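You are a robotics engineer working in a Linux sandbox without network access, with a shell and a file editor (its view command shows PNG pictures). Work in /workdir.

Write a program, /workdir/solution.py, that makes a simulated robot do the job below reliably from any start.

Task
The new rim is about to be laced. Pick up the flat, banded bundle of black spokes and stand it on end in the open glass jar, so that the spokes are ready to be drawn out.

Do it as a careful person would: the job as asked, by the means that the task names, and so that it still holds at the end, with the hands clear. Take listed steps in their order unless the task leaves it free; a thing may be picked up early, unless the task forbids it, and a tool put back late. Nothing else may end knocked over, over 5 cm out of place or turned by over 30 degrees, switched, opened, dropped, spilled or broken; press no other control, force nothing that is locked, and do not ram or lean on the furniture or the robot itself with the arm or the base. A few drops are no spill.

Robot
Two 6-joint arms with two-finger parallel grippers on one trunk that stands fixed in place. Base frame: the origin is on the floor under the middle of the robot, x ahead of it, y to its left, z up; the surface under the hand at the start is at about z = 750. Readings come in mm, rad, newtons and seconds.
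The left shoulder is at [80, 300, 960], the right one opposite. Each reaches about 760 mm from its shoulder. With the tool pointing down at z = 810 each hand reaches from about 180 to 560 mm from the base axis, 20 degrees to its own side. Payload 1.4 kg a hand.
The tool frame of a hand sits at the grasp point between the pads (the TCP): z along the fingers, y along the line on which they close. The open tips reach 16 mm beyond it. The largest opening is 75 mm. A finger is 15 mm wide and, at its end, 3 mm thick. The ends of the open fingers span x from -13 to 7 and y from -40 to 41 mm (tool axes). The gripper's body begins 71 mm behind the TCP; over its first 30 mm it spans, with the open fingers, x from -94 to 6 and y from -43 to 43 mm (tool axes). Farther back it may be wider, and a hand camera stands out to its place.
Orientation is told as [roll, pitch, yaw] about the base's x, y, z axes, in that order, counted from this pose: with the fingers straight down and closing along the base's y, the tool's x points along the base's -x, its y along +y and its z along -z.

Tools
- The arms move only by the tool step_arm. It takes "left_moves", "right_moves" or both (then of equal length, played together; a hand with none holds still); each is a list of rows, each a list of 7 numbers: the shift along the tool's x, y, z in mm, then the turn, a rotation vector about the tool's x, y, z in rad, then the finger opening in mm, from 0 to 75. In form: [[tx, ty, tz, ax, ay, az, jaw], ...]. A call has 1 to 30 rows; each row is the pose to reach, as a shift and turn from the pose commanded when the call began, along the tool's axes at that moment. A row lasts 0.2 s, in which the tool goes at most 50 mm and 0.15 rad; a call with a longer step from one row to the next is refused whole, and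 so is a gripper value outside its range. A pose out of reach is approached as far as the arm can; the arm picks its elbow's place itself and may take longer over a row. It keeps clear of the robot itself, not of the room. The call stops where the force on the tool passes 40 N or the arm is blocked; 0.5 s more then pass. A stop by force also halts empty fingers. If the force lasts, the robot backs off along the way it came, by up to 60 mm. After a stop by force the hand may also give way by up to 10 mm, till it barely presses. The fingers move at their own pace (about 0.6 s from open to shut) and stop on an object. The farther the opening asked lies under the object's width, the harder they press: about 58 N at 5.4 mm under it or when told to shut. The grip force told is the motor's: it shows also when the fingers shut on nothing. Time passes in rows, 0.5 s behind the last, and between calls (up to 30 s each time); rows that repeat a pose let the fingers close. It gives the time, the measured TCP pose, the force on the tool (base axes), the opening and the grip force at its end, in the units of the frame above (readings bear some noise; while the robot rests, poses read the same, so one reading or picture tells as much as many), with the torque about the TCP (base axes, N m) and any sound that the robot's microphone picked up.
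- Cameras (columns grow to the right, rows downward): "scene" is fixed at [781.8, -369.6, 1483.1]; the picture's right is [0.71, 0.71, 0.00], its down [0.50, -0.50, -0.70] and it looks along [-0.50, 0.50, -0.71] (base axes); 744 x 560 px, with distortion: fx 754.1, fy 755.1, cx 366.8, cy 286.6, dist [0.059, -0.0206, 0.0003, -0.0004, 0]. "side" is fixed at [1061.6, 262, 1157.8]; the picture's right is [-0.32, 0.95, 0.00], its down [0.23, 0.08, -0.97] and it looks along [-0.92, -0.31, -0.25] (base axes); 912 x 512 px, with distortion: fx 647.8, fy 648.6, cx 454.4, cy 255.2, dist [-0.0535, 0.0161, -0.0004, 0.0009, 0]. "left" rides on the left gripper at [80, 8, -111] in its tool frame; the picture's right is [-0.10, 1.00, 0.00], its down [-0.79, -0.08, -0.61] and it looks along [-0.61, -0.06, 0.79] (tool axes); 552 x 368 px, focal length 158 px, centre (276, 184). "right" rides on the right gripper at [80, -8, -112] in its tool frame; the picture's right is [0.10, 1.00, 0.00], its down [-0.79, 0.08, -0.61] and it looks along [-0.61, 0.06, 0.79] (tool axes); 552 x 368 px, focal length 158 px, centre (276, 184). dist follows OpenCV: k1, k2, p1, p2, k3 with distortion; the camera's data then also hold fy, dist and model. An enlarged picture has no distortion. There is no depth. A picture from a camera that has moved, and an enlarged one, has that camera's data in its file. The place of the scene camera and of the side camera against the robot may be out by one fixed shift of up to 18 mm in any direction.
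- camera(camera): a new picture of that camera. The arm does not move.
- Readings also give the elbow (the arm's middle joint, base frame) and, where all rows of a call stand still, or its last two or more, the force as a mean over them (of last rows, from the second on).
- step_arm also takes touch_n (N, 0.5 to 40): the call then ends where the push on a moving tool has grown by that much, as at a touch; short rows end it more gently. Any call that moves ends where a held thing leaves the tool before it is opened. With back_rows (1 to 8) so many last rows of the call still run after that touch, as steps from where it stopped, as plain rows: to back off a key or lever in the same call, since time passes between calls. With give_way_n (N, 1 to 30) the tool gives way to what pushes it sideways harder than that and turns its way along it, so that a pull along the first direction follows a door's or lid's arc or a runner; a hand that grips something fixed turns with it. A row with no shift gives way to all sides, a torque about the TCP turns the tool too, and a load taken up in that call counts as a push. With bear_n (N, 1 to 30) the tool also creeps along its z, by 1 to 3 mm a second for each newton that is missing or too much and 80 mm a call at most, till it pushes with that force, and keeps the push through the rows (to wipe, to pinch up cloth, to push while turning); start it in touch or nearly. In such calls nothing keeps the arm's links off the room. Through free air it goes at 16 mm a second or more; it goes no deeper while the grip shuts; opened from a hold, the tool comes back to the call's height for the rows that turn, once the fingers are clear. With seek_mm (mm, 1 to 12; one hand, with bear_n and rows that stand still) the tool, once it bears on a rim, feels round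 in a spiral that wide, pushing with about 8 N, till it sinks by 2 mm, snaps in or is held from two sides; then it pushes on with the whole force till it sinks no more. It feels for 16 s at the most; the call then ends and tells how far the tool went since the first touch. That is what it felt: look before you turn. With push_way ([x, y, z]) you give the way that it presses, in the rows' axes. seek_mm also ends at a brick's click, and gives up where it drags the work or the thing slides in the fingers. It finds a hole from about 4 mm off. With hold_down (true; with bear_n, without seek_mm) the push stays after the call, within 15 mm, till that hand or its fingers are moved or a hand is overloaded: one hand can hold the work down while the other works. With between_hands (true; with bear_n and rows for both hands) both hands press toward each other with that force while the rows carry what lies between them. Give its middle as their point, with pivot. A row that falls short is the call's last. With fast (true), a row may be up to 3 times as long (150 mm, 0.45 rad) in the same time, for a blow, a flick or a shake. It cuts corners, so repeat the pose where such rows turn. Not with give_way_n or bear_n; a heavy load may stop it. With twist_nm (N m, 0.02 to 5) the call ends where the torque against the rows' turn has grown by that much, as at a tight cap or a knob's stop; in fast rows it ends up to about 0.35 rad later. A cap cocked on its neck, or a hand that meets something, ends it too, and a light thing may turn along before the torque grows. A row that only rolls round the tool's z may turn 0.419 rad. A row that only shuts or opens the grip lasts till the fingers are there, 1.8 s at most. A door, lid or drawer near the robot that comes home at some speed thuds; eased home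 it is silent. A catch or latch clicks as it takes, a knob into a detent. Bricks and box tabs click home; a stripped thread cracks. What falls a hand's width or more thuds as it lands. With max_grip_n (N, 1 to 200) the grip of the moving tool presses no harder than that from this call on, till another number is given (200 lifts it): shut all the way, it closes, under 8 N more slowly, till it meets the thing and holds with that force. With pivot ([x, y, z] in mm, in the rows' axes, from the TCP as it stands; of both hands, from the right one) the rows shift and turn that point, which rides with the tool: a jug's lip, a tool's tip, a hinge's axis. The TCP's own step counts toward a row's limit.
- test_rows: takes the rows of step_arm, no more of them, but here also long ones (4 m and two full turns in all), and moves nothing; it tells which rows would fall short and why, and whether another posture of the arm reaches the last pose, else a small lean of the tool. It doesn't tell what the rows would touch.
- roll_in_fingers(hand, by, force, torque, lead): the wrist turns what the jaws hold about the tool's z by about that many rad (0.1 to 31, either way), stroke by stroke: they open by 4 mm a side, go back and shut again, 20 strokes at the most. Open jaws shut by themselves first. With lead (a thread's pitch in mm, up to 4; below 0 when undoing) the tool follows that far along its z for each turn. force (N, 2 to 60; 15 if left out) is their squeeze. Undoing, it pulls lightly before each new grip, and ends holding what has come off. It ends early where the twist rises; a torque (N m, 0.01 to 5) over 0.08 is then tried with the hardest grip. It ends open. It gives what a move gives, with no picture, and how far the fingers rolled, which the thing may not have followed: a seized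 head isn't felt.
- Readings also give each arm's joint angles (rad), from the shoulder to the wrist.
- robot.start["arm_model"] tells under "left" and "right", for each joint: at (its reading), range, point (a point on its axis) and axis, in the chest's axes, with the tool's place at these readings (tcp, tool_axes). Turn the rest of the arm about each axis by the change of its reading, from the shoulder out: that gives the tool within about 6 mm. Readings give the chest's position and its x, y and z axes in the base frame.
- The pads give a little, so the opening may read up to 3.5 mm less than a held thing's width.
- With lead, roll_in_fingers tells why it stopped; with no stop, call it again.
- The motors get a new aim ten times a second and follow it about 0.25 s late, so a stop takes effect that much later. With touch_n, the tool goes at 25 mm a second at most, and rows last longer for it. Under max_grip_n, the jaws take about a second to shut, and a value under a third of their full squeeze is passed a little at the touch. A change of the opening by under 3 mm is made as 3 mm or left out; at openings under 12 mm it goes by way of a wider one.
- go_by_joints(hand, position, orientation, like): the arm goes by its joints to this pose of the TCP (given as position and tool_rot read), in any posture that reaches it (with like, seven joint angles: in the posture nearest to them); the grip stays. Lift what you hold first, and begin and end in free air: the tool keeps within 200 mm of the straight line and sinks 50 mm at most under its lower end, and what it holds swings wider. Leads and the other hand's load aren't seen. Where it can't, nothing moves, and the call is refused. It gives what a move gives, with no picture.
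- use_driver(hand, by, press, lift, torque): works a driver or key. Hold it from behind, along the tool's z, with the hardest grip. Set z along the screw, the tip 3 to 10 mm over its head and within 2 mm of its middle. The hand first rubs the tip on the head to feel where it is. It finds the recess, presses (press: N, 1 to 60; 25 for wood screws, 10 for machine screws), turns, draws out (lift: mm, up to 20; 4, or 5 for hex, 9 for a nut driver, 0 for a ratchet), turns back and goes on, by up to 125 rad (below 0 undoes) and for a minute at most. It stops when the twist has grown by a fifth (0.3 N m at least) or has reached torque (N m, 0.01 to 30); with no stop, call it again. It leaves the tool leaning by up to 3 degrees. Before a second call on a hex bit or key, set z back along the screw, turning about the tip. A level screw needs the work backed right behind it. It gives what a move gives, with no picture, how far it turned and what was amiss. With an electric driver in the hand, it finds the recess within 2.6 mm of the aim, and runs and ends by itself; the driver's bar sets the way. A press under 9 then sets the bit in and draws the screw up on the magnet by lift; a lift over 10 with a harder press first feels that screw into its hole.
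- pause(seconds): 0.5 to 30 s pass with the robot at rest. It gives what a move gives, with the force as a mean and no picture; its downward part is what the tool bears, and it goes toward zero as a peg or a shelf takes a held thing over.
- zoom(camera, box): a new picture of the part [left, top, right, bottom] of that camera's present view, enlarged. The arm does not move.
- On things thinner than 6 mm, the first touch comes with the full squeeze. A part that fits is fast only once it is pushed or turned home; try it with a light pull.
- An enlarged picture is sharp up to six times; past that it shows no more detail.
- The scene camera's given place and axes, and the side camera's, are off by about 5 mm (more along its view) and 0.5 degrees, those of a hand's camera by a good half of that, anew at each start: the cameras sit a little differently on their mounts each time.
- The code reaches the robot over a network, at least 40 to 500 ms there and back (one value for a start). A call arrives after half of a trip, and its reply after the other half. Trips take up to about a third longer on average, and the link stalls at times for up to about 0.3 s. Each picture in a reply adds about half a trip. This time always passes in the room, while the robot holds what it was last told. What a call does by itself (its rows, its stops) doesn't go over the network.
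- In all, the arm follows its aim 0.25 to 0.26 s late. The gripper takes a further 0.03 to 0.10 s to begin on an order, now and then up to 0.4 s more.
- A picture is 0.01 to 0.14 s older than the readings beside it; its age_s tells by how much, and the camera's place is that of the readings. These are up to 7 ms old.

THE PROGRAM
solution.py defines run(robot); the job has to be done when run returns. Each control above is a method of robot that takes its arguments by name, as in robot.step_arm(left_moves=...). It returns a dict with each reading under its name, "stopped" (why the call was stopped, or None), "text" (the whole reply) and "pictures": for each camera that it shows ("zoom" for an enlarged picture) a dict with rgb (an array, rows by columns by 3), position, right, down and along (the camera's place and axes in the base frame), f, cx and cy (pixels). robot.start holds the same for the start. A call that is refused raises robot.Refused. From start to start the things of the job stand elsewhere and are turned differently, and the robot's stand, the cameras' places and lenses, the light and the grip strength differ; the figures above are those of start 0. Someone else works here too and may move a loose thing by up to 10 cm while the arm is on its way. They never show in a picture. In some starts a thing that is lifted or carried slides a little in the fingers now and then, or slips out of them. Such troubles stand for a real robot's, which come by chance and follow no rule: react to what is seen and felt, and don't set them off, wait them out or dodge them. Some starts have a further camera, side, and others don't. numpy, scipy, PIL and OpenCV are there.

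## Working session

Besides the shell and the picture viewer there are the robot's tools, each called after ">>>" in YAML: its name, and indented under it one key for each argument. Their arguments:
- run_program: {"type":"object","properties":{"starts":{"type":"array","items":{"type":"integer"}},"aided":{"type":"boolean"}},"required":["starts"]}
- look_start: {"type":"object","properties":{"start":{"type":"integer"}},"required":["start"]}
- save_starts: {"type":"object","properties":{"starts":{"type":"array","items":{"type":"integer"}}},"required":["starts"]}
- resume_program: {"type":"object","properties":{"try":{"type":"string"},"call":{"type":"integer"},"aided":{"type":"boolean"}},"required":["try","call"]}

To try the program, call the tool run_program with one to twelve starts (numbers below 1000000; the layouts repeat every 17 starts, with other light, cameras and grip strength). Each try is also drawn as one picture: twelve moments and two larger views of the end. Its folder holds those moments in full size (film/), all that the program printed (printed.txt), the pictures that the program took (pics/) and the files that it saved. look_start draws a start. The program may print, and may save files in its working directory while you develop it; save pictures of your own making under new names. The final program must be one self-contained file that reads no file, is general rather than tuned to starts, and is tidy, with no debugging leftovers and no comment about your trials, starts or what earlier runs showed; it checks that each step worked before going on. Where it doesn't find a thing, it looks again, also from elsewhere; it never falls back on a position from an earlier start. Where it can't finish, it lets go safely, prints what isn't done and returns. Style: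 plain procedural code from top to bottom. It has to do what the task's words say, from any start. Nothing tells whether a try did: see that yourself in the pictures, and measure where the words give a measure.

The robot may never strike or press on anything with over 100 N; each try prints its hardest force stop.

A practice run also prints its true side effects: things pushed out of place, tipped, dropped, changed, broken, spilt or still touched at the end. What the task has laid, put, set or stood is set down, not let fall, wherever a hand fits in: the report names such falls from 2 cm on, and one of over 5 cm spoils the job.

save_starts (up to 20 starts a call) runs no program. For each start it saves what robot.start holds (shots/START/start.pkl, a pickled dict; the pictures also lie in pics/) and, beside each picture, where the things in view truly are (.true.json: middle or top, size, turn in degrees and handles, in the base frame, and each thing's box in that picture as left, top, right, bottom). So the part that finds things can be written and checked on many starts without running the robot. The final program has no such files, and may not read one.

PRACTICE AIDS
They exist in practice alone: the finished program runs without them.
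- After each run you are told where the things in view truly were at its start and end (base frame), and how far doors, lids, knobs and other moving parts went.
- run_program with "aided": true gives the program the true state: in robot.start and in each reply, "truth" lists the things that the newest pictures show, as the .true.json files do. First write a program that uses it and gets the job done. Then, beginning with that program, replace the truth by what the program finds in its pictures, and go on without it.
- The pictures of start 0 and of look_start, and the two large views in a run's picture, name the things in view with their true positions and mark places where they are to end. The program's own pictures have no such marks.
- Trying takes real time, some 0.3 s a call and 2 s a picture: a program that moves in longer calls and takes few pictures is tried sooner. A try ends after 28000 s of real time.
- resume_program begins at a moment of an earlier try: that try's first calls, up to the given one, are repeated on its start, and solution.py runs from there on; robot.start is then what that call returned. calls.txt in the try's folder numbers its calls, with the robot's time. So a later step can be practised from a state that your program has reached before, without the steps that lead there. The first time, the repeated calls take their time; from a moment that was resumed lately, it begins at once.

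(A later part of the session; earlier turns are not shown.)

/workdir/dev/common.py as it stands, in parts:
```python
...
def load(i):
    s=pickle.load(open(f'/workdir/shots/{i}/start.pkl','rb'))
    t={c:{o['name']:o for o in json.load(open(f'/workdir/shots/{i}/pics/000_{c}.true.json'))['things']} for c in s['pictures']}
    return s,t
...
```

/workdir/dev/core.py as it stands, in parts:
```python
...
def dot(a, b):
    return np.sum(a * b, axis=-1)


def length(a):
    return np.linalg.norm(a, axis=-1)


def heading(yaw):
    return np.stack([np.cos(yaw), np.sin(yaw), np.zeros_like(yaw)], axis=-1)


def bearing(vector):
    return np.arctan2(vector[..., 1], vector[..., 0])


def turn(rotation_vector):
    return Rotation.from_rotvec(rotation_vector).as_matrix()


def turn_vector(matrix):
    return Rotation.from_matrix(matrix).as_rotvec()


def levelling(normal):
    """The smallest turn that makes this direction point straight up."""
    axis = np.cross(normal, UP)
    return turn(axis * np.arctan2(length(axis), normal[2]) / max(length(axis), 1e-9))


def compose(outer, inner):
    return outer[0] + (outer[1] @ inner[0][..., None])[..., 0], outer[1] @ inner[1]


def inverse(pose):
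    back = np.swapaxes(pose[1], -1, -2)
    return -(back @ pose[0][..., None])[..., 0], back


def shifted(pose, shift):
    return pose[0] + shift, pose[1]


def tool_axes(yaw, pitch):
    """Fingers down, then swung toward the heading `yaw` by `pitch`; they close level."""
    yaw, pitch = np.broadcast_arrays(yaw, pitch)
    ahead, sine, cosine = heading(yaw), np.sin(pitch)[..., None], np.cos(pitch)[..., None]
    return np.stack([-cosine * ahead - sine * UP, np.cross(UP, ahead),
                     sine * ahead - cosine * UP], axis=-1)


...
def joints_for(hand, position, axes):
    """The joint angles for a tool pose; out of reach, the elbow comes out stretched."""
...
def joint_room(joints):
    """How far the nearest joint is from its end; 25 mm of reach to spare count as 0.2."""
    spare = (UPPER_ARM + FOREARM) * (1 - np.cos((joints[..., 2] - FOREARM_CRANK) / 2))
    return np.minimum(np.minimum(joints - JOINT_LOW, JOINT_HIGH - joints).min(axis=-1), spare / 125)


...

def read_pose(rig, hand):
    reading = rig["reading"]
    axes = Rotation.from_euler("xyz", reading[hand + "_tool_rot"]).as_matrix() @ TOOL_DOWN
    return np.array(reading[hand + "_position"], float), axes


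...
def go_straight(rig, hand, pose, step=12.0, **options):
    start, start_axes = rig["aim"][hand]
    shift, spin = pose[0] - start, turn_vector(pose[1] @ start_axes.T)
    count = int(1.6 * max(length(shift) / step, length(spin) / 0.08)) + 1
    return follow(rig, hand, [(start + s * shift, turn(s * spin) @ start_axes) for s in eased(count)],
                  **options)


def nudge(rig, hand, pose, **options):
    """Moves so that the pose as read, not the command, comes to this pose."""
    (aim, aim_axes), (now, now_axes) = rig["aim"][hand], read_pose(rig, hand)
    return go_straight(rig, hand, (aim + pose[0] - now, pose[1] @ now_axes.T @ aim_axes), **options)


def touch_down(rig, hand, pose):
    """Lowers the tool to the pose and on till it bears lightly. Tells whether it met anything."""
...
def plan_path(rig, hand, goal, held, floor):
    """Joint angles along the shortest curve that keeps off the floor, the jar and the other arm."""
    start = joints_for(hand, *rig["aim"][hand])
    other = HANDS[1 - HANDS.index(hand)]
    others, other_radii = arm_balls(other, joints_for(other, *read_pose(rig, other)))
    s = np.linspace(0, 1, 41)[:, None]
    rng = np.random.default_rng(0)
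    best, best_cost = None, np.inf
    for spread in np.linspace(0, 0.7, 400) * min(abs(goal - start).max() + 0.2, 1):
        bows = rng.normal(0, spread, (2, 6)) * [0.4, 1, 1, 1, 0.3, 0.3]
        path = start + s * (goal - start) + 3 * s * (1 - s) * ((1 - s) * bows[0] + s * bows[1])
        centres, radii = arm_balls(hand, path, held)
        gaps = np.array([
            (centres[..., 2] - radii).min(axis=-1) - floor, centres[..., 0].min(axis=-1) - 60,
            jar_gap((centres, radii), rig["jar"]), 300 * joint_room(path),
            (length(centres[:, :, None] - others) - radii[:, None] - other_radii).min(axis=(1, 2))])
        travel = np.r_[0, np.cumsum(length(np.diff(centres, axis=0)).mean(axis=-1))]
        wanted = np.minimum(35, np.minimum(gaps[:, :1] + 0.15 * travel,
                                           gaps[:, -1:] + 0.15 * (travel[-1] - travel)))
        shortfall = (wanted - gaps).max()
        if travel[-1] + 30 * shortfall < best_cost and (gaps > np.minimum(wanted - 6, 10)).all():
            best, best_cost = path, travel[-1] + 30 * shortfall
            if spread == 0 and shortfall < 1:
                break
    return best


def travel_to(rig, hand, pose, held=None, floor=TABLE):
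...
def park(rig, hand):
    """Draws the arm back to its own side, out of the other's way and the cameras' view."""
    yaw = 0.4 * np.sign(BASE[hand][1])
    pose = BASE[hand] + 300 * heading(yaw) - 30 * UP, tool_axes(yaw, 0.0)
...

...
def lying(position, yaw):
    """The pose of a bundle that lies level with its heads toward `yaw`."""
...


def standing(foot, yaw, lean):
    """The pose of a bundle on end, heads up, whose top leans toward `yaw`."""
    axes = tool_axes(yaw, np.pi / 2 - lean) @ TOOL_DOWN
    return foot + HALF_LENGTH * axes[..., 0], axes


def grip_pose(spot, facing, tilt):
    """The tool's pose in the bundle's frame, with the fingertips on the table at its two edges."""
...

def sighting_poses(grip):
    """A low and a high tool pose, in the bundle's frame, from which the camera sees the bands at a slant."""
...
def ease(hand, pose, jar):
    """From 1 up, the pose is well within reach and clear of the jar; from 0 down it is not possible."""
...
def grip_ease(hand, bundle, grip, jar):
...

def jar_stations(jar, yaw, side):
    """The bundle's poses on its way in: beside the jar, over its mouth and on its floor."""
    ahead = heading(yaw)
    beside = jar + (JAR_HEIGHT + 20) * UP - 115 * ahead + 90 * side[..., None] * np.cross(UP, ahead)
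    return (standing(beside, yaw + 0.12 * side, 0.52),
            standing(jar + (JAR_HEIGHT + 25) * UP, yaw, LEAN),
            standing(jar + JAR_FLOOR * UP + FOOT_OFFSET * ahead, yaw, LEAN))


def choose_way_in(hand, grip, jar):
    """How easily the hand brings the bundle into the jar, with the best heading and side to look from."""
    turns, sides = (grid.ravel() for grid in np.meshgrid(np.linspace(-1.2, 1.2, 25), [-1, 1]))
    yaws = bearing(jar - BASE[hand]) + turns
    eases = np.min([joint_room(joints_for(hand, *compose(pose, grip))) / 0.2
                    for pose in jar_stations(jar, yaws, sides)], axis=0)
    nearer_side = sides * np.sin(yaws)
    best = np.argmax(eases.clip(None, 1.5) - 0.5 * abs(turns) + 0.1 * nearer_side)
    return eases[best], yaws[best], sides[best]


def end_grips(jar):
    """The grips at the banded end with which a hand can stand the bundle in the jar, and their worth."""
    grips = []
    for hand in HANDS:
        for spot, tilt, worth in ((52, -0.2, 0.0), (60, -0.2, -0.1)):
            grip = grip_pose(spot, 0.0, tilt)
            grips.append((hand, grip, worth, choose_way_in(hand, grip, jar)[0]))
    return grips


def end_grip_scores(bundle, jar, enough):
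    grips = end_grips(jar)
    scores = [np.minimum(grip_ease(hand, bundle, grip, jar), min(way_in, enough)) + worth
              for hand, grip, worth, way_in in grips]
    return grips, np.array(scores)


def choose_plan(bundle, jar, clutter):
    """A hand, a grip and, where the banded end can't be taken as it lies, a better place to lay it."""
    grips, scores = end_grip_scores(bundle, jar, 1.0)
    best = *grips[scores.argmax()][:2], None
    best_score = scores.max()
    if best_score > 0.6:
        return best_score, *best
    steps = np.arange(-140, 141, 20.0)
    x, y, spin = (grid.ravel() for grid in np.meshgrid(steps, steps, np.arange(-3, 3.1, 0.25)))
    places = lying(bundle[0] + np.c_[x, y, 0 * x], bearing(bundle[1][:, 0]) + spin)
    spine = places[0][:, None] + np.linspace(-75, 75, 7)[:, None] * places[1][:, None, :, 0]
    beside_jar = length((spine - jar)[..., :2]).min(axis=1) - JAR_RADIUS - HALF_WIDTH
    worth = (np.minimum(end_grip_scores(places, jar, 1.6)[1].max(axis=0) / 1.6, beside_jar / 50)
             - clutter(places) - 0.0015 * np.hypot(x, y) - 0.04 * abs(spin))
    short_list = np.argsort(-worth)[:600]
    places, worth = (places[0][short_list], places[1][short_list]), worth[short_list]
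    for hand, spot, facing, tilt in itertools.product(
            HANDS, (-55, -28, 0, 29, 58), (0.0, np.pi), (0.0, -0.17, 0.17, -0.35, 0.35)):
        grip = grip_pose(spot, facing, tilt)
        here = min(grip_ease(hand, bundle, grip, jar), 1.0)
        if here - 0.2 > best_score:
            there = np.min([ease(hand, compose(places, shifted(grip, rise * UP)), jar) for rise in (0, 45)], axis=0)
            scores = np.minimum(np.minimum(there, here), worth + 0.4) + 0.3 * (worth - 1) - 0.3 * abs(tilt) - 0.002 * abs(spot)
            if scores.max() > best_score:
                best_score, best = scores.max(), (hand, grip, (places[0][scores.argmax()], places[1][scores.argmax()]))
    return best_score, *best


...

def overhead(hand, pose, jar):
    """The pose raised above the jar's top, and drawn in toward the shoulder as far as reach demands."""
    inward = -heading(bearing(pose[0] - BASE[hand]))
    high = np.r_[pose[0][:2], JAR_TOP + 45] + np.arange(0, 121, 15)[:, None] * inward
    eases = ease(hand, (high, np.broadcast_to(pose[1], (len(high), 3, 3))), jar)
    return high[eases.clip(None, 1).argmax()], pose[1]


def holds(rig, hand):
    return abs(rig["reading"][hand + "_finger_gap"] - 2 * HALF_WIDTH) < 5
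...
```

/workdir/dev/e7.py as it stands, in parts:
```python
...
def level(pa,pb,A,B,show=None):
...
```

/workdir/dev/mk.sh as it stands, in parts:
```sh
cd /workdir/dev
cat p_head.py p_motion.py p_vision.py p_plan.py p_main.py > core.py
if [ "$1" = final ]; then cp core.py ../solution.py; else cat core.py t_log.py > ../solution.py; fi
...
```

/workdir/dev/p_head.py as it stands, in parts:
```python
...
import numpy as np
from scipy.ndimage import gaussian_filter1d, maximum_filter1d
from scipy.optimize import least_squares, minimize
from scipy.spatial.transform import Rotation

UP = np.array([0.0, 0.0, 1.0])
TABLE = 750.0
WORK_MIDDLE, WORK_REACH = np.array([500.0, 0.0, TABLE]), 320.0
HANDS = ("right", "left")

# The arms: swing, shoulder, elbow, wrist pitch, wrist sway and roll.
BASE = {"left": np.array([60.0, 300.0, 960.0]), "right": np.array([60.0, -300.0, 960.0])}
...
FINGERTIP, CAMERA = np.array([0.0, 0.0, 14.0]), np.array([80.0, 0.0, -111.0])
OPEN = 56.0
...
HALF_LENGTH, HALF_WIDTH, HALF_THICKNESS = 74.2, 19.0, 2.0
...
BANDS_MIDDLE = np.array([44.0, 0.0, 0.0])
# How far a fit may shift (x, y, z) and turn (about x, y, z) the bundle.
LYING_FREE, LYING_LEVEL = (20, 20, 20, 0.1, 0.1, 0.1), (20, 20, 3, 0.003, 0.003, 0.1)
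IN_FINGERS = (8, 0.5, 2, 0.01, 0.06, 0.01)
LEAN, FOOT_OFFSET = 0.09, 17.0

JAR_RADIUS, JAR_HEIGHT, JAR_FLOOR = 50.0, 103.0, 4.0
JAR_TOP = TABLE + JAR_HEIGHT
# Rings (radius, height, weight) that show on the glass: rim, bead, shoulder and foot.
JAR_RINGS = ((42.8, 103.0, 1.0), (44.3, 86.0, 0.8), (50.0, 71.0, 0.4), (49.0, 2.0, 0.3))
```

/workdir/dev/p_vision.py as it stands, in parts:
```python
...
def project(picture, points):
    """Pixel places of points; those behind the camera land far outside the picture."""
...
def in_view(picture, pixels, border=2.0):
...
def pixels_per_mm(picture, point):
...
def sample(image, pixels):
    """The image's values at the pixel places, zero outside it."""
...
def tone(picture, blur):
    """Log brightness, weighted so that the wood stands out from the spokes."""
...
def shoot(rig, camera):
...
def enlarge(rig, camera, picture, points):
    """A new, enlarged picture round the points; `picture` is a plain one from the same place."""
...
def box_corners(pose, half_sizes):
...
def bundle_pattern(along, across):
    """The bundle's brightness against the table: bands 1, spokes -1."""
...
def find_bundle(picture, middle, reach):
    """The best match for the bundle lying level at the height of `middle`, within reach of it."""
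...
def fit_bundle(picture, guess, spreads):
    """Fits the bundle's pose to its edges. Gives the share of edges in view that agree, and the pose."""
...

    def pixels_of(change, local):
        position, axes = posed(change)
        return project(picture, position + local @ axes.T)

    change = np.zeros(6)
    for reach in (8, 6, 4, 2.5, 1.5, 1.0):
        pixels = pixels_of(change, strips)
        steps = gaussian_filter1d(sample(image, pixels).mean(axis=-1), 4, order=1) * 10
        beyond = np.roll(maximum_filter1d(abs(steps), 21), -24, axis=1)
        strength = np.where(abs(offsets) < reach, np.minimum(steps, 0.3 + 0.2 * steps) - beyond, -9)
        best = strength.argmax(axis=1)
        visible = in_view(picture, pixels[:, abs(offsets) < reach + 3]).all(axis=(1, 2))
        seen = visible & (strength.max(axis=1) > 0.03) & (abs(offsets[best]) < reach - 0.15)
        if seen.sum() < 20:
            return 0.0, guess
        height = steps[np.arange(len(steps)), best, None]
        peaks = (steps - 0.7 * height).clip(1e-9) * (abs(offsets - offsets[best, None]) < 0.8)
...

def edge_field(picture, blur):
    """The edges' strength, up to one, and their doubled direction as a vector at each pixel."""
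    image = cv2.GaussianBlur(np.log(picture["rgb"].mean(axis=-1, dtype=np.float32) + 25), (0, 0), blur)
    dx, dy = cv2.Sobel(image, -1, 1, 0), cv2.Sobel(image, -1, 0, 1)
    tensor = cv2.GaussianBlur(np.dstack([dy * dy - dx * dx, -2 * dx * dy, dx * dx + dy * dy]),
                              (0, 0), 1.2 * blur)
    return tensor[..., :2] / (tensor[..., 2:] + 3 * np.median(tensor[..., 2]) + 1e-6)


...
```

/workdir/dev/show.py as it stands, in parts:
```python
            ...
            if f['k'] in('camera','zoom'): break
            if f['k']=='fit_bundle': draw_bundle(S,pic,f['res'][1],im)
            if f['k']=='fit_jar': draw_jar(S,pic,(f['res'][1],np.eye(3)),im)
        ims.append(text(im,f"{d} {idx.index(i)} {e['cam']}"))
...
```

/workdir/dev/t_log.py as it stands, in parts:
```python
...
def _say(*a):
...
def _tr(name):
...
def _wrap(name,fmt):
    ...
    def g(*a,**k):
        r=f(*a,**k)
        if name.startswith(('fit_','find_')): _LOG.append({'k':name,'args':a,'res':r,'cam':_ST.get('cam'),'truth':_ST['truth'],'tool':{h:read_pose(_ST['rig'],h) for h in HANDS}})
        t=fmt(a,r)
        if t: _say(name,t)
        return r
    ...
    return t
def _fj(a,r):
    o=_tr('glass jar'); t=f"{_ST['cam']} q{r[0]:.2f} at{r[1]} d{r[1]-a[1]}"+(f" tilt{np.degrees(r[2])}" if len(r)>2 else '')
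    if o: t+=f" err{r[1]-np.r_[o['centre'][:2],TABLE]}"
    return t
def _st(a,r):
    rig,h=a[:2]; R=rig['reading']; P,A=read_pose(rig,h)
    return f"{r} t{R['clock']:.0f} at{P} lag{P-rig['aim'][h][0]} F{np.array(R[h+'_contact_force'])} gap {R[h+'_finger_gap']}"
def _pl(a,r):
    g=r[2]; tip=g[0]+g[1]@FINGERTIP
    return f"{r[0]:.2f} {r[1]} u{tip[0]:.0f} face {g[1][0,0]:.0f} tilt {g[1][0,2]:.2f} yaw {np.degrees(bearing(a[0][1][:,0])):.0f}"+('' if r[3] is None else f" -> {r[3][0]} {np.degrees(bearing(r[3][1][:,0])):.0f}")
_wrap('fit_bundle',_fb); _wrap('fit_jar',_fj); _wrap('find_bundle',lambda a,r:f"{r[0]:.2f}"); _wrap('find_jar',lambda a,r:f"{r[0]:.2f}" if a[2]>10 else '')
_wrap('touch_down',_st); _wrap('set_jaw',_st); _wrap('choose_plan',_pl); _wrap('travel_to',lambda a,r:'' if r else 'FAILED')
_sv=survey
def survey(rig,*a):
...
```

```bash
cd /workdir/dev; mkdir -p old2; cp p_*.py t_log.py old2/; python3 - <<'EOF'
s=open('p_head.py').read()
s=s.replace('''from scipy.ndimage import gaussian_filter1d, maximum_filter1d
from scipy.optimize import least_squares, minimize
''','''from scipy import ndimage
from scipy.optimize import least_squares
''')
a=s.index('# How far a fit may shift')
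s=s[:a]+'''# How far a fit may shift (x, y, z) and turn (about x, y, z) the bundle.
LYING_FREE, LYING_LEVEL = (20, 20, 20, 0.1, 0.1, 0.1), (20, 20, 3, 0.003, 0.003, 0.1)
IN_FINGERS = (8, 1.5, 2, 0.01, 0.06, 0.02)

JAR_RADIUS, JAR_HEIGHT, JAR_FLOOR = 50.0, 103.0, 4.0
JAR_TOP = TABLE + JAR_HEIGHT
# Rings (radius, height, weight) that show on the glass: rim, bead, shoulder and foot.
JAR_RINGS = ((41.5, 103, 1.0), (44.0, 103, 1.0), (46.0, 86, 0.8), (41.75, 83, 0.5),
             (49.5, 71, 0.4), (49.0, 2, 0.3))
# How far a fit may shift (x, y, z) and tilt (about x, y) the jar.
JAR_LEVEL, JAR_FREE, JAR_KNOWN = (6, 6, 0.5, 0.001, 0.001), (8, 8, 8, 0.05, 0.05), (5, 5, 5, 0.03, 0.03)
# Off the jar's axis: where the bundle meets the rim, and where its foot is put to stand steeply.
RIM_OFFSET, FOOT_OFFSET, LEAN = 31.5, 15.5, 0.11
'''
open('p_head.py','w').write(s)

s=open('p_vision.py').read()
s=s.replace('gaussian_filter1d(','ndimage.gaussian_filter1d(').replace('maximum_filter1d(','ndimage.maximum_filter1d(')
a=s.index('def edge_field')
s=s[:a]+'''def edge_field(picture, blur, bundle=None):
    """The edges' strength, up to one, and doubled direction at each pixel, less those of a held bundle."""
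    image = cv2.GaussianBlur(np.log(picture["rgb"].mean(axis=-1, dtype=np.float32) + 25), (0, 0), blur)
    dx, dy = cv2.Sobel(image, -1, 1, 0), cv2.Sobel(image, -1, 0, 1)
    tensor = np.dstack([dy * dy - dx * dx, -2 * dx * dy, dx * dx + dy * dy])
    noise = 3 * np.median(tensor[..., 2]) + 1e-6
    if bundle is not None:
        corners = project(picture, box_corners(bundle, (HALF_LENGTH + 5, HALF_WIDTH + 2.5, 3)))
        cv2.fillConvexPoly(tensor, cv2.convexHull(corners.astype(np.int32)), (0, 0, 0))
    tensor = cv2.GaussianBlur(tensor, (0, 0), 1.2 * blur)
    return tensor[..., :2] / (tensor[..., 2:] + noise)


def jar_match(picture, field, jars):
    """How well edges run along the rings of a jar at each of these poses, from -1 to 1."""
    out = heading(np.linspace(0, 2 * np.pi, 36, endpoint=False))
    back = np.swapaxes(jars[1], -1, -2)
    rings = np.vstack([radius * out + height * UP for radius, height, _ in JAR_RINGS])
    points = jars[0][:, None] + rings @ back
    tangents = np.tile(np.cross(UP, out), (len(JAR_RINGS), 1)) @ back
    weights = np.repeat([weight for _, _, weight in JAR_RINGS], len(out))
    pixels = project(picture, points)
    angles = 2 * bearing(project(picture, points + tangents) - pixels)
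    return dot(sample(field, pixels), heading(angles)[..., :2]) @ weights / weights.sum()


def find_jar(picture, middle, reach, rises, bundle):
    """The best match for the pose of the upright jar, with its foot within reach of `middle`."""
    blur = max(1.0, 1.3 * pixels_per_mm(picture, middle + JAR_HEIGHT * UP))
    field = edge_field(picture, blur, bundle)
    steps = np.arange(-reach, reach + 1, 4.0)
    feet = middle + np.stack(np.meshgrid(steps, steps, rises), axis=-1).reshape(-1, 3)
    scores = np.concatenate([jar_match(picture, field, (part, np.eye(3)))
                             for part in np.array_split(feet, len(feet) // 2000 + 1)])
    return feet[scores.argmax()], np.eye(3)


def fit_jar(picture, guess, spreads, bundle):
    """Fits the jar's place and tilt by evolving a pool of trials. Gives the match and the pose."""
    mouth = guess[0] + JAR_HEIGHT * guess[1][:, 2]
    rng = np.random.default_rng(0)
    pool = rng.normal(0, 1, (400, 5))

    def posed(trials):
        changes = trials * spreads
        axes = turn(np.c_[changes[:, 3:], np.zeros(len(trials))]) @ guess[1]
        return mouth + changes[:, :3] - JAR_HEIGHT * axes[..., 2], axes

    def worth(trials):
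        return jar_match(picture, field, posed(trials)) - 0.005 * dot(trials, trials)

    for blur in (1.0, 0.6, 0.3):
        field = edge_field(picture, max(0.7, blur * pixels_per_mm(picture, mouth)), bundle)
        scores = worth(pool)
        for _ in range(14):
            leaders = pool[rng.choice(np.argsort(-scores)[:40], len(pool))]
            trials = leaders + rng.uniform(0.1, 0.7, (len(pool), 1)) * (pool - rng.permutation(pool))
            trial_scores = worth(trials)
            better = trial_scores > scores
            pool[better], scores[better] = trials[better], trial_scores[better]
    feet, axes = posed(pool)
    return scores.max(), (feet[scores.argmax()], axes[scores.argmax()])


def standing_match(picture, jar):
    """How well the bands show on a bundle that stands in the jar and leans on its rim, and its lean."""
    yaws, offsets, rises = (grid.ravel() for grid in np.meshgrid(
        np.radians(np.arange(0, 360, 6)), np.arange(-42, 28, 3), np.arange(-6, 7, 2)))
    leans = np.arctan2(RIM_OFFSET - offsets, JAR_HEIGHT - JAR_FLOOR)
    feet = offsets[:, None] * heading(yaws) + (JAR_FLOOR + rises)[:, None] * UP
    positions, axes = compose(jar, standing(feet, yaws, leans))
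    along, across = (grid.ravel() for grid in np.meshgrid(np.arange(5, 72, 2.0), np.arange(-12, 13, 6.0)))
    points = positions[:, None] + np.c_[along, across, 0 * along] @ np.swapaxes(axes, 1, 2)
    values = sample(tone(picture, max(0.6, 0.7 * pixels_per_mm(picture, jar[0]))), project(picture, points))
    pattern = bundle_pattern(along, across)
    pattern = (pattern - pattern.mean()) / pattern.std()
    scores = values @ pattern / len(pattern) / np.hypot(values.std(axis=1), 0.08)
    return scores.max(), leans[scores.argmax()]


def clutter_map(picture, bundle):
    """The table round the bundle in cells of 4 mm: 0 where bare, 0.3 out of view, else 2."""
    x, y = np.meshgrid(*[np.arange(-65, 66) * 4.0] * 2, indexing="ij")
    offsets = np.stack([x, y, 0 * x], axis=-1)
    pixels = project(picture, bundle[0] + offsets)
    image = cv2.GaussianBlur(picture["rgb"].astype(np.float32), (0, 0), 2 * pixels_per_mm(picture, bundle[0]))
    contrast = ndimage.morphological_gradient(np.log(sample(image, pixels) + 25), (3, 3, 1)).max(axis=-1)
    shown = ndimage.binary_erosion(in_view(picture, pixels), iterations=3)
    contrast *= shown & (abs(offsets @ bundle[1]) > np.add([HALF_LENGTH, HALF_WIDTH, 0], 14)).any(axis=-1)
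    edges = ndimage.binary_propagation(contrast > 0.4, np.ones((3, 3)), contrast > 0.14)
    regions = ndimage.label(shown & ~ndimage.binary_dilation(edges))[0]
    return np.where(shown, 2.0 * (regions != regions[65, 65]), 0.3)
'''
open('p_vision.py','w').write(s)

s=open('p_plan.py').read()
a=s.index('def end_grips')
s=s[:a]+'''def end_grips(jar):
    """Each hand's grips at the banded end, with their worth and the ease of their way into the jar."""
    return [(hand, style, worth, choose_way_in(hand, grip_pose(*style), jar)[0])
            for hand in HANDS for style, worth in END_GRIPS]


def end_grip_scores(bundle, jar, enough):
    return np.array([np.minimum(grip_ease(hand, bundle, grip_pose(*style), jar), min(way_in, enough)) + worth
                     for hand, style, worth, way_in in end_grips(jar)])


def free_places(bundle, jar, clutter, count):
    """Poses near by at which to lay the bundle, best first, so that its banded end can be taken next."""
    steps = np.arange(-140, 141, 20.0)
    x, y, spin = (grid.ravel() for grid in np.meshgrid(steps, steps, np.arange(-3, 3.1, 0.25)))
    places = lying(bundle[0] + np.c_[x, y, 0 * x], bearing(bundle[1][:, 0]) + spin)
    spine = places[0][:, None] + np.linspace(-66, 66, 12)[:, None] * places[1][:, None, :, 0]
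    beside_jar = length((spine - jar)[..., :2]).min(axis=1) - JAR_RADIUS - HALF_WIDTH
    cells = np.rint((spine - bundle[0]) / 4).astype(int) + len(clutter) // 2
    cluttered = sum(cv2.dilate(clutter, cv2.getStructuringElement(cv2.MORPH_ELLIPSE, (size, size))) / 2
                    for size in (11, 19))[cells[..., 0], cells[..., 1]].max(axis=1)
    worth = (np.minimum(end_grip_scores(places, jar, 1.6).max(axis=0) / 1.6, beside_jar / 50)
             - cluttered - 0.0015 * np.hypot(x, y) - 0.04 * abs(spin))
    best = np.argsort(-worth)[:count]
    return (places[0][best], places[1][best]), worth[best]


def choose_place(hand, grip, jar, places, worth, enough=1.0):
    """The best of the places that the hand reaches with this grip, and its score."""
    there = np.min([ease(hand, compose(places, shifted(grip, rise * UP)), jar) for rise in (0, 45)], axis=0)
    scores = np.minimum(there.clip(None, enough), worth + 0.4) + 0.3 * (worth - 1)
    return scores.max(), (places[0][scores.argmax()], places[1][scores.argmax()])


def choose_plan(bundle, jar, clutter, failures):
    """A score, a hand, a style of grip and whether that grip takes the bundle straight to the jar.

    Where no hand can take the banded end as it lies, the grip is one to lay it down better first.
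    """
    def doubt(hand, style):
        return 0.25 * sum(hand == other and style[1] == facing and abs(style[0] - spot) < 15
                          for other, (spot, facing, _) in failures)

    best = max((score - doubt(hand, style), hand, style, True)
               for score, (hand, style, _, _) in zip(end_grip_scores(bundle, jar, 1.0), end_grips(jar)))
    if best[0] > 0.6:
        return best
    places, worth = free_places(bundle, jar, clutter, 600)
    for hand, style in itertools.product(HANDS, TURNING_GRIPS):
        grip, (spot, _, tilt) = grip_pose(*style), style
        here = min(grip_ease(hand, bundle, grip, jar), 1.0)
        if here - 0.2 > best[0]:
            score = choose_place(hand, grip, jar, places, worth, here)[0]
            best = max(best, (score - 0.3 * abs(tilt) - 0.002 * abs(spot) - doubt(hand, style), hand, style, False))
    return best
'''
s=s.replace('''def jar_stations(jar, yaw, side):
    """The bundle's poses on its way in: beside the jar, over its mouth and on its floor."""
    ahead = heading(yaw)
    beside = jar + (JAR_HEIGHT + 20) * UP - 115 * ahead + 90 * side[..., None] * np.cross(UP, ahead)
    return (standing(beside, yaw + 0.12 * side, 0.52),
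            standing(jar + (JAR_HEIGHT + 25) * UP, yaw, LEAN),
            standing(jar + JAR_FLOOR * UP + FOOT_OFFSET * ahead, yaw, LEAN))
''','''def beside_jar(jar, yaw, side):
    """The held bundle's pose at which the hand's camera sees past it to the whole jar."""
    offset = -115 * heading(yaw) + 90 * side[..., None] * np.cross(UP, heading(yaw))
    return standing(jar + (JAR_HEIGHT + 20) * UP + offset, yaw + 0.12 * side, 0.52)


def in_jar(jar, yaw, height):
    """The bundle's pose with its foot so high over the jar's floor; only low down it goes off the axis."""
    offset = np.interp(height, [10, 70], [FOOT_OFFSET, 0.0])
    return standing(jar + (JAR_FLOOR + height) * UP + offset * heading(yaw), yaw, LEAN)
''')
s=s.replace('''    eases = np.min([joint_room(joints_for(hand, *compose(pose, grip))) / 0.2
                    for pose in jar_stations(jar, yaws, sides)], axis=0)''','''    stations = beside_jar(jar, yaws, sides), in_jar(jar, yaws, OVER_MOUTH), in_jar(jar, yaws, 0.0)
    eases = np.min([joint_room(joints_for(hand, *compose(pose, grip))) / 0.2 for pose in stations], axis=0)''')
s=s.replace('beside_jar = length((spine','gap = length((spine').replace('beside_jar / 50','gap / 50')
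open('p_plan.py','w').write(s)

s=open('p_head.py').read()
s=s.replace('''IN_FINGERS = (8, 1.5, 2, 0.01, 0.06, 0.02)
''','''IN_FINGERS = (8, 1.5, 2, 0.01, 0.06, 0.02)
# Styles of grip: the spot along the bundle, the way the hand faces along it and the fingers' tilt.
END_GRIPS = (((52, 0.0, -0.2), 0.0), ((60, 0.0, -0.2), -0.1))
TURNING_GRIPS = list(itertools.product((-55, -28, 0, 29, 58), (0.0, np.pi), (0.0, -0.17, 0.17, -0.35, 0.35)))
''')
s+='OVER_MOUTH = JAR_HEIGHT - JAR_FLOOR + 25\n'
open('p_head.py','w').write(s)
EOF
cat > p_main.py <<'EOF'


# ---------------------------------------------------------------- looking

def measure_bundle(rig, hand, guess, spreads, picture=None):
    picture = picture or shoot(rig, hand)
    close_up = enlarge(rig, hand, picture, box_corners(guess, (95, 40, 10)))
    agreement, pose = fit_bundle(close_up, guess, spreads)
    return pose if agreement > 0.55 else None


def measure_held(rig, hand, picture, held):
    """The bundle's pose in the tool's frame, also if it has slid or swung between the pads; or None."""
    tool = read_pose(rig, hand)
    close_up = enlarge(rig, hand, picture, box_corners(compose(tool, held), (95, 40, 15)))
    fits = []
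    for swing, slide in itertools.product((0.0, -0.17, 0.17, -0.35, 0.35), (0.0, -10.0, 10.0)):
        spin = turn([0.0, swing, 0.0])
        moved = compose((FINGERTIP - spin @ FINGERTIP, spin), shifted(held, slide * held[1][:, 0]))
        fits.append(fit_bundle(close_up, compose(tool, moved), IN_FINGERS))
        if fits[-1][0] > 0.8:
            break
    agreement, pose = max(fits, key=lambda fit: fit[0])
    return compose(inverse(tool), pose) if agreement > 0.55 else None


def jar_close_up(rig, camera, picture, jar):
    return enlarge(rig, camera, picture, box_corners((jar + 70 * UP, np.eye(3)), (60, 60, 75)))


def spot_jar(rig, camera, picture, middle, reach, bundle=None):
    """How well the best match for the jar within reach of `middle` fits, and its pose."""
    rises, spreads = ((0,), JAR_LEVEL) if camera == "scene" else ((-12, 0, 12), JAR_FREE)
    guess = find_jar(picture, middle, reach, rises, bundle)
    return fit_jar(jar_close_up(rig, camera, picture, guess[0]), guess, spreads, bundle)


def jar_moved(rig):
    """Tells whether the scene camera shows the jar at a new place, and notes that place."""
    score, (jar, _) = spot_jar(rig, "scene", shoot(rig, "scene"), rig["jar"] * [1, 1, 0] + TABLE * UP, 130)
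    last = rig["jar in scene"]
    if score < 0.55 or (last is not None and length(jar - last) < 12):
        return False
    rig["jar in scene"] = jar
    if last is not None:
        rig["jar"] = jar
    return last is not None


def stands(rig, camera, picture, jar):
    return standing_match(jar_close_up(rig, camera, picture, jar[0] + 20 * UP), jar)[0] > 0.78


def survey(rig):
    """Looks for the jar and the bundle by the scene camera, then as far as needed by the hands' cameras.

    Gives whether the bundle stands in the jar, and else its pose and the clutter round it, if it is seen.
    """
    jar_score, bundle_score, bundle, clutter = 0.45, 0.6, None, None
    for camera, swing in (("scene", 0), ("right", 0.6), ("left", -0.6), ("right", 0.1), ("left", -0.1)):
        for hand in HANDS:
            park(rig, hand)
        if camera in HANDS:
            lookout = BASE[camera] + 330 * heading(swing) + 40 * UP, tool_axes(swing, 0.45)
            travel_to(rig, camera, lookout, floor=JAR_TOP)
        picture = shoot(rig, camera)
        score, jar = spot_jar(rig, camera, picture, WORK_MIDDLE, WORK_REACH)
        if camera == "scene":
            rig["jar in scene"] = jar[0] if score > 0.55 else None
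        if score > jar_score:
            jar_score, rig["jar"] = score, jar[0]
        if score > 0.45 and rig["carried"] and stands(rig, camera, picture, jar):
            return True, None, None
        score, pose = find_bundle(picture, WORK_MIDDLE + HALF_THICKNESS * UP, WORK_REACH)
        if score > bundle_score:
            bundle_score, bundle, clutter = score, pose, clutter_map(picture, pose)
        if jar_score > 0.6 and bundle_score > 0.72:
            break
    return False, bundle, clutter


def look_from_above(rig, hand, grip, expected):
    """Hovers over the bundle. Gives its pose as this hand sees it and notes the jar's, or gives None."""
    pose = overhead(hand, compose(expected, sighting_poses(grip)[0]), rig["jar"])
    if not park(rig, other_hand(hand)) or not travel_to(rig, hand, pose, floor=JAR_TOP) or jar_moved(rig):
        return None
    picture = shoot(rig, hand)
    score, guess = find_bundle(picture, np.r_[expected[0][:2], TABLE + HALF_THICKNESS], 60)
    bundle = measure_bundle(rig, hand, guess, LYING_FREE, picture) if score > 0.5 else None
    if bundle is not None:
        jar = rig["jar"] + bundle[0] - expected[0]
        score, seen = spot_jar(rig, hand, picture, jar, 60)
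        rig["jar"] = seen[0] if score > 0.5 else jar
    return bundle


# ---------------------------------------------------------------- the job

def approach(rig, bundle, clutter, failures):
    """Chooses a grip and hovers for it; chooses anew if the closer look shows that it no longer suits."""
    for _ in range(3):
        _, hand, style, direct = choose_plan(level(bundle), rig["jar"], clutter, failures)
        grip = grip_pose(*style)
        planned = grip_ease(hand, level(bundle), grip, rig["jar"])
        bundle = look_from_above(rig, hand, grip, bundle)
        if bundle is None or grip_ease(hand, level(bundle), grip, rig["jar"]) > np.clip(planned - 0.2, 0, 0.5):
            return hand, style, direct, bundle
    return hand, style, direct, None


def pick_up(rig, hand, grip, bundle):
    """Takes the bundle off the table. Gives its pose where it lay, or None."""
    sight = max((compose(level(bundle), pose) for pose in sighting_poses(grip)),
                key=lambda pose: min(ease(hand, pose, rig["jar"]), 0.7))
    bundle = measure_bundle(rig, hand, bundle, LYING_FREE) if travel_to(rig, hand, sight) else None
    if bundle is None or not travel_to(rig, hand, shifted(compose(bundle, grip), 40 * UP)):
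        return None
    nudge(rig, hand, shifted(compose(bundle, grip), 22 * UP))
    bundle = measure_bundle(rig, hand, bundle, LYING_LEVEL)
    if bundle is None or not touch_down(rig, hand, compose(bundle, grip)):
        return None
    set_jaw(rig, hand, 0.0)
    if holds(rig, hand):
        rig["carried"] = True
        go_straight(rig, hand, shifted(read_pose(rig, hand), 50 * UP), step=8)
    return bundle if holds(rig, hand) else None


def lay_down(rig, hand, grip, bundle, clutter):
    """Sets the held bundle down on bare table near where it lay, with its banded end in easy reach."""
    for _ in range(3):
        jar_moved(rig)
        _, place = choose_place(hand, grip, rig["jar"], *free_places(bundle, rig["jar"], clutter, None))
        pose = compose((place[0], levelling(bundle[1][:, 2]).T @ place[1]), grip)
        arrived = travel_to(rig, hand, shifted(pose, 45 * UP), inverse(grip))
        if not holds(rig, hand):
            return
        if arrived and (not jar_moved(rig) or ease(hand, pose, rig["jar"]) > 1):
            break
        travel_to(rig, hand, overhead(hand, rig["aim"][hand], rig["jar"]), inverse(grip))
    touch_down(rig, hand, pose)


def pose_for_jar(rig, hand, held, jar, yaw, height):
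    """The tool's pose for the bundle at that height in the jar; a tilt seen in the jar is the wrist's error."""
    tool, upright = read_pose(rig, hand)[0], levelling(jar[1][:, 2])
    position, axes = compose(in_jar(tool + upright @ (jar[0] - tool), yaw, height), inverse(held))
    return position, upright.T @ axes


def carry_to_jar(rig, hand, held):
    """Brings the bundle over the jar's mouth. Gives its pose in the hand, the jar's pose and the heading."""
    travel_to(rig, hand, overhead(hand, rig["aim"][hand], rig["jar"]), held)
    for attempt in range(4):
        reach, yaw, side = choose_way_in(hand, inverse(held), rig["jar"])
        pose = compose(beside_jar(rig["jar"], yaw, side * (-1) ** (attempt // 2)), inverse(held))
        if reach < 0 or not holds(rig, hand):
            return None
        if not travel_to(rig, hand, pose, held, JAR_TOP) or jar_moved(rig):
            continue
        picture = shoot(rig, hand)
        seen = measure_held(rig, hand, picture, held)
        if seen is None:
            continue
        held = seen
        score, jar = spot_jar(rig, hand, picture, rig["jar"], 120, compose(read_pose(rig, hand), held))
        if score < 0.45:
            continue
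        off, rig["jar"] = length(jar[0] - rig["jar"]), jar[0]
        pose = pose_for_jar(rig, hand, held, jar, yaw, OVER_MOUTH)
        if off < 50 and travel_to(rig, hand, pose, held) and not jar_moved(rig):
            return held, jar, yaw
    return None


def stand_in_jar(rig, hand, held, jar, yaw):
    """Lowers the bundle to the jar's floor and lets it lean on the rim. Tells whether it is seen to stand."""
    for height in (OVER_MOUTH - 12, 48.0):
        held = measure_held(rig, hand, shoot(rig, hand), held) or held
        if not nudge(rig, hand, pose_for_jar(rig, hand, held, jar, yaw, height), step=8):
            return False
    picture = shoot(rig, hand)
    held = measure_held(rig, hand, picture, held) or held
    rim = enlarge(rig, hand, picture, box_corners((jar[0] + 95 * UP, np.eye(3)), (48, 48, 15)))
    score, seen = fit_jar(rim, jar, JAR_KNOWN, compose(read_pose(rig, hand), held))
    jar = seen if score > 0.15 else jar
    for pose in [pose_for_jar(rig, hand, held, jar, yaw, height) for height in (28.0, 14.0, 5.0, -1.0)]:
        if not nudge(rig, hand, pose, step=4):
            return False
    set_jaw(rig, hand, OPEN)
    position, axes = read_pose(rig, hand)
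    go_straight(rig, hand, (position - 30 * axes[:, 2] + 60 * UP, rig["aim"][hand][1]))
    return stands(rig, hand, shoot(rig, hand), jar)


def clear_hand(rig, hand):
    """Opens the fingers and raises the hand above the jar's top."""
    set_jaw(rig, hand, OPEN)
    now = read_pose(rig, hand)
    if now[0][2] < TABLE + 55:
        go_straight(rig, hand, shifted(now, 50 * UP))
    if now[0][2] < JAR_TOP + 30:
        travel_to(rig, hand, overhead(hand, rig["aim"][hand], rig["jar"]))


def run(robot):
    rig = {"robot": robot, "reading": robot.start, "jaw": dict.fromkeys(HANDS, OPEN),
           "jar": None, "jar in scene": None, "carried": False}
    rig["aim"] = {hand: read_pose(rig, hand) for hand in HANDS}
    failures, done = [], False
    for _ in range(ATTEMPTS):
        done, bundle, clutter = survey(rig)
        if done or bundle is None or rig["jar"] is None:
            break
        hand, style, direct, bundle = approach(rig, bundle, clutter, failures)
        grip = grip_pose(*style)
        bundle = bundle and pick_up(rig, hand, grip, bundle)
        failures = failures + [(hand, style)] if bundle is None else []
        if bundle is not None and direct:
            over_jar = carry_to_jar(rig, hand, inverse(grip))
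            done = over_jar is not None and stand_in_jar(rig, hand, *over_jar)
        if bundle is not None and holds(rig, hand):
            lay_down(rig, hand, grip, bundle, clutter)
        clear_hand(rig, hand)
        if done:
            break
    for hand in HANDS:
        park(rig, hand)
    print("The bundle stands in the jar." if done else "Not done: the bundle was not seen to stand in the jar.")
EOF
python3 - <<'EOF'
import re
s=open('/workdir/dev/p_head.py').read()
s=s.replace('HANDS = ("right", "left")\n','HANDS = ("right", "left")\nATTEMPTS = 10\n')
open('/workdir/dev/p_head.py','w').write(s)
s=open('/workdir/dev/p_motion.py').read()
s=s.replace('''def read_pose(rig, hand):''','''def other_hand(hand):
    return HANDS[1 - HANDS.index(hand)]


def holds(rig, hand):
    return abs(rig["reading"][hand + "_finger_gap"] - 2 * HALF_WIDTH) < 5


def read_pose(rig, hand):''')
s=s.replace('other = HANDS[1 - HANDS.index(hand)]','other = other_hand(hand)')
open('/workdir/dev/p_motion.py','w').write(s)
s=open('/workdir/dev/p_plan.py').read()
s=s.replace('''def standing(foot''','''def level(bundle):
    return lying(bundle[0], bearing(bundle[1][:, 0]))


def standing(foot''')
s=s.replace('''def beside_jar(''','''def overhead(hand, pose, jar):
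    """The pose raised above the jar's top, and drawn in toward the shoulder as far as reach demands."""
    inward = -heading(bearing(pose[0] - BASE[hand]))
    high = np.r_[pose[0][:2], JAR_TOP + 45] + np.arange(0, 121, 15)[:, None] * inward
    eases = ease(hand, (high, np.broadcast_to(pose[1], (len(high), 3, 3))), jar)
    return high[eases.clip(None, 1).argmax()], pose[1]


def beside_jar(''')
open('/workdir/dev/p_plan.py','w').write(s)

s=open('/workdir/dev/t_log.py').read()
a=s.index('def _fj'); b=s.index('def _st')
s=s[:a]+'''def _fj(a,r):
    o=_tr('glass jar'); t=f"{_ST['cam']} q{r[0]:.2f} at{r[1][0]} d{r[1][0]-a[1][0]} tilt{np.degrees(turn_vector(r[1][1]))[:2]}"
    if o: t+=f" err{r[1][0]-np.r_[o['centre'][:2],TABLE]}"
    return t
def _rel():
    b,j=_tr('bundle of spokes'),_tr('glass jar')
    if not(b and j): return ''
    t,y=np.radians([b['tilt'],b['yaw']]); foot=np.array(b['centre'])-74*(np.cos(t)*heading(y)+np.sin(t)*UP)-np.r_[j['centre'][:2],754]
    return f" TRUE tilt {b['tilt']} foot{lying(0,y)[1].T@foot} jar{j['centre']} {j['tilt']}"
'''+s[b:]
a=s.index('def _pl'); b=s.index('_sv=survey')
s=s[:a]+'''def _pl(a,r): return f"{r[0]:.2f} {r[1]} {np.array(r[2])*[1,57.3,57.3]} direct {r[3]} at{a[0][0]} yaw {np.degrees(bearing(a[0][1][:,0])):.0f}"
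_wrap('fit_bundle',_fb); _wrap('fit_jar',_fj); _wrap('find_bundle',lambda a,r:f"{r[0]:.2f} {r[1][0]}")
_wrap('touch_down',_st); _wrap('choose_plan',_pl); _wrap('travel_to',lambda a,r:'' if r else 'FAILED')
_wrap('choose_place',lambda a,r:'' if len(a)>5 else f"{r[0]:.2f} {r[1][0]} {np.degrees(bearing(r[1][1][:,0])):.0f}")
_wrap('standing_match',lambda a,r:f"{_ST['cam']} {r[0]:.2f} lean {np.degrees(r[1]):.0f}"+_rel())
_wrap('jar_moved',lambda a,r:'MOVED' if r else '')
_sj=set_jaw
def set_jaw(rig,hand,opening,**k):
    if opening>0 and holds(rig,hand) and read_pose(rig,hand)[0][2]>850 and 'truth' in rig['robot'].start: shoot(rig,hand); _say('release',_rel())
    return _sj(rig,hand,opening,**k)
_wrap('set_jaw',_st)
'''+s[b:]
s=s.replace("name.startswith(('fit_','find_'))","name.startswith(('fit_','find_','standing_'))")
open('/workdir/dev/t_log.py','w').write(s)
s=open('/workdir/dev/show.py').read()
s=s.replace("(f['res'][1],np.eye(3))","f['res'][1]")
open('/workdir/dev/show.py','w').write(s)
EOF
sh mk.sh; cat > e8.py <<'EOF'
from core import *
from common import load
import time,sys
np.set_printoptions(precision=0,suppress=True,linewidth=200)
for i in range(int(sys.argv[1]),int(sys.argv[2])):
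    s,t=load(i); T={}
    for c in t: T.update(t[c])
    b=T['bundle of spokes']; jar=np.r_[T['glass jar']['centre'][:2],TABLE]
    B=lying(np.array(b['centre']),np.radians(b['yaw']))
    cl=clutter_map(s['pictures']['scene'],find_bundle(s['pictures']['scene'],B[0],40)[1])
    t0=time.time()
    sc,h,st,direct=choose_plan(B,jar,cl,[]); g=grip_pose(*st)
    line=f"{i:2d} {b['centre'][:2]} {b['yaw']:5.0f} {jar[:2]} {sc:.2f} {h} {np.array(st)*[1,57.3,57.3]} ease {grip_ease(h,B,g,jar):.2f}"
    if not direct:
        q,pl=choose_place(h,g,jar,*free_places(B,jar,cl,None))
        line+=f" -> {q:.2f} {pl[0][:2]} {np.degrees(bearing(pl[1][:,0])):.0f} then {end_grip_scores(pl,jar,5).max():.2f}"
    print(line,f'{time.time()-t0:.1f}s')
EOF
python3 e8.py 0 17
```

```text
 0 [442.0, 21.0]    80 [537.   8.] 0.27 left [ 52.   0. -11.] ease 0.27 0.9s
 1 [515.0, -112.0]   -55 [475. 109.] 0.88 right [-55.   0.   0.] ease 1.48 -> 0.99 [ 495. -112.] -69 then 1.64 1.6s
 2 [455.0, -70.0]   119 [600.  50.] 1.00 right [ 52.   0. -11.] ease 1.90 0.0s
 3 [348.0, -106.0]   -99 [421.  85.] 0.89 right [-28. 180.  10.] ease 1.39 -> 0.99 [ 348. -106.] -70 then 2.48 1.6s
 4 [502.0, -139.0]    81 [550. 100.] 0.87 right [-55.   0.   0.] ease 2.45 -> 0.98 [ 482. -159.] 110 then 1.99 1.6s
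 5 [418.0, -110.0]    89 [600. 100.] 1.00 right [ 52.   0. -11.] ease 1.48 0.0s
 6 [455.0, -132.0]  -175 [550.  50.] 0.83 right [-55. 180.  10.] ease 1.80 -> 0.99 [ 455. -132.] 128 then 2.18 1.6s
 7 [460.0, -37.0]  -117 [537. 199.] 0.81 right [-28. 180.  20.] ease 2.59 -> 0.98 [460.   3.] -146 then 1.63 1.6s
 8 [414.0, 17.0]   112 [573.  92.] 0.88 right [-55.   0.   0.] ease 2.20 -> 0.99 [414.  17.] 141 then 1.63 1.6s
 9 [445.0, -123.0]   120 [529.  44.] 1.00 right [ 52.   0. -11.] ease 1.59 0.0s
10 [547.0, -9.0]    -5 [530. 130.] 0.12 left [-28.   0.  20.] ease 0.62 -> 0.28 [407. 111.] -77 then 1.05 1.3s
11 [459.0, -83.0]  -163 [607.  -6.] 0.93 right [  0. 180.  10.] ease 1.11 -> 0.98 [459. -83.] -77 then 2.04 1.1s
12 [550.0, -127.0]    55 [470. 165.] 0.81 right [-55.   0.  10.] ease 1.99 -> 0.97 [ 510. -147.] 112 then 1.67 1.1s
13 [403.0, -68.0]    43 [550. 100.] 0.88 right [-55.   0.   0.] ease 3.39 -> 0.98 [403. -68.] 115 then 2.09 1.2s
14 [453.0, -64.0]    32 [650. 100.] 0.84 right [-55.   0.   0.] ease 2.78 -> 0.95 [433.  36.] 75 then 1.61 1.1s
15 [530.0, -50.0]    70 [650.  50.] 0.78 right [-28.   0.  20.] ease 1.90 -> 0.94 [430.  50.] 70 then 1.80 1.1s
16 [476.0, -77.0]   -96 [481. 170.] 0.89 right [-28. 180.  10.] ease 1.55 -> 1.00 [476. -77.] -82 then 1.61 1.6s
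```

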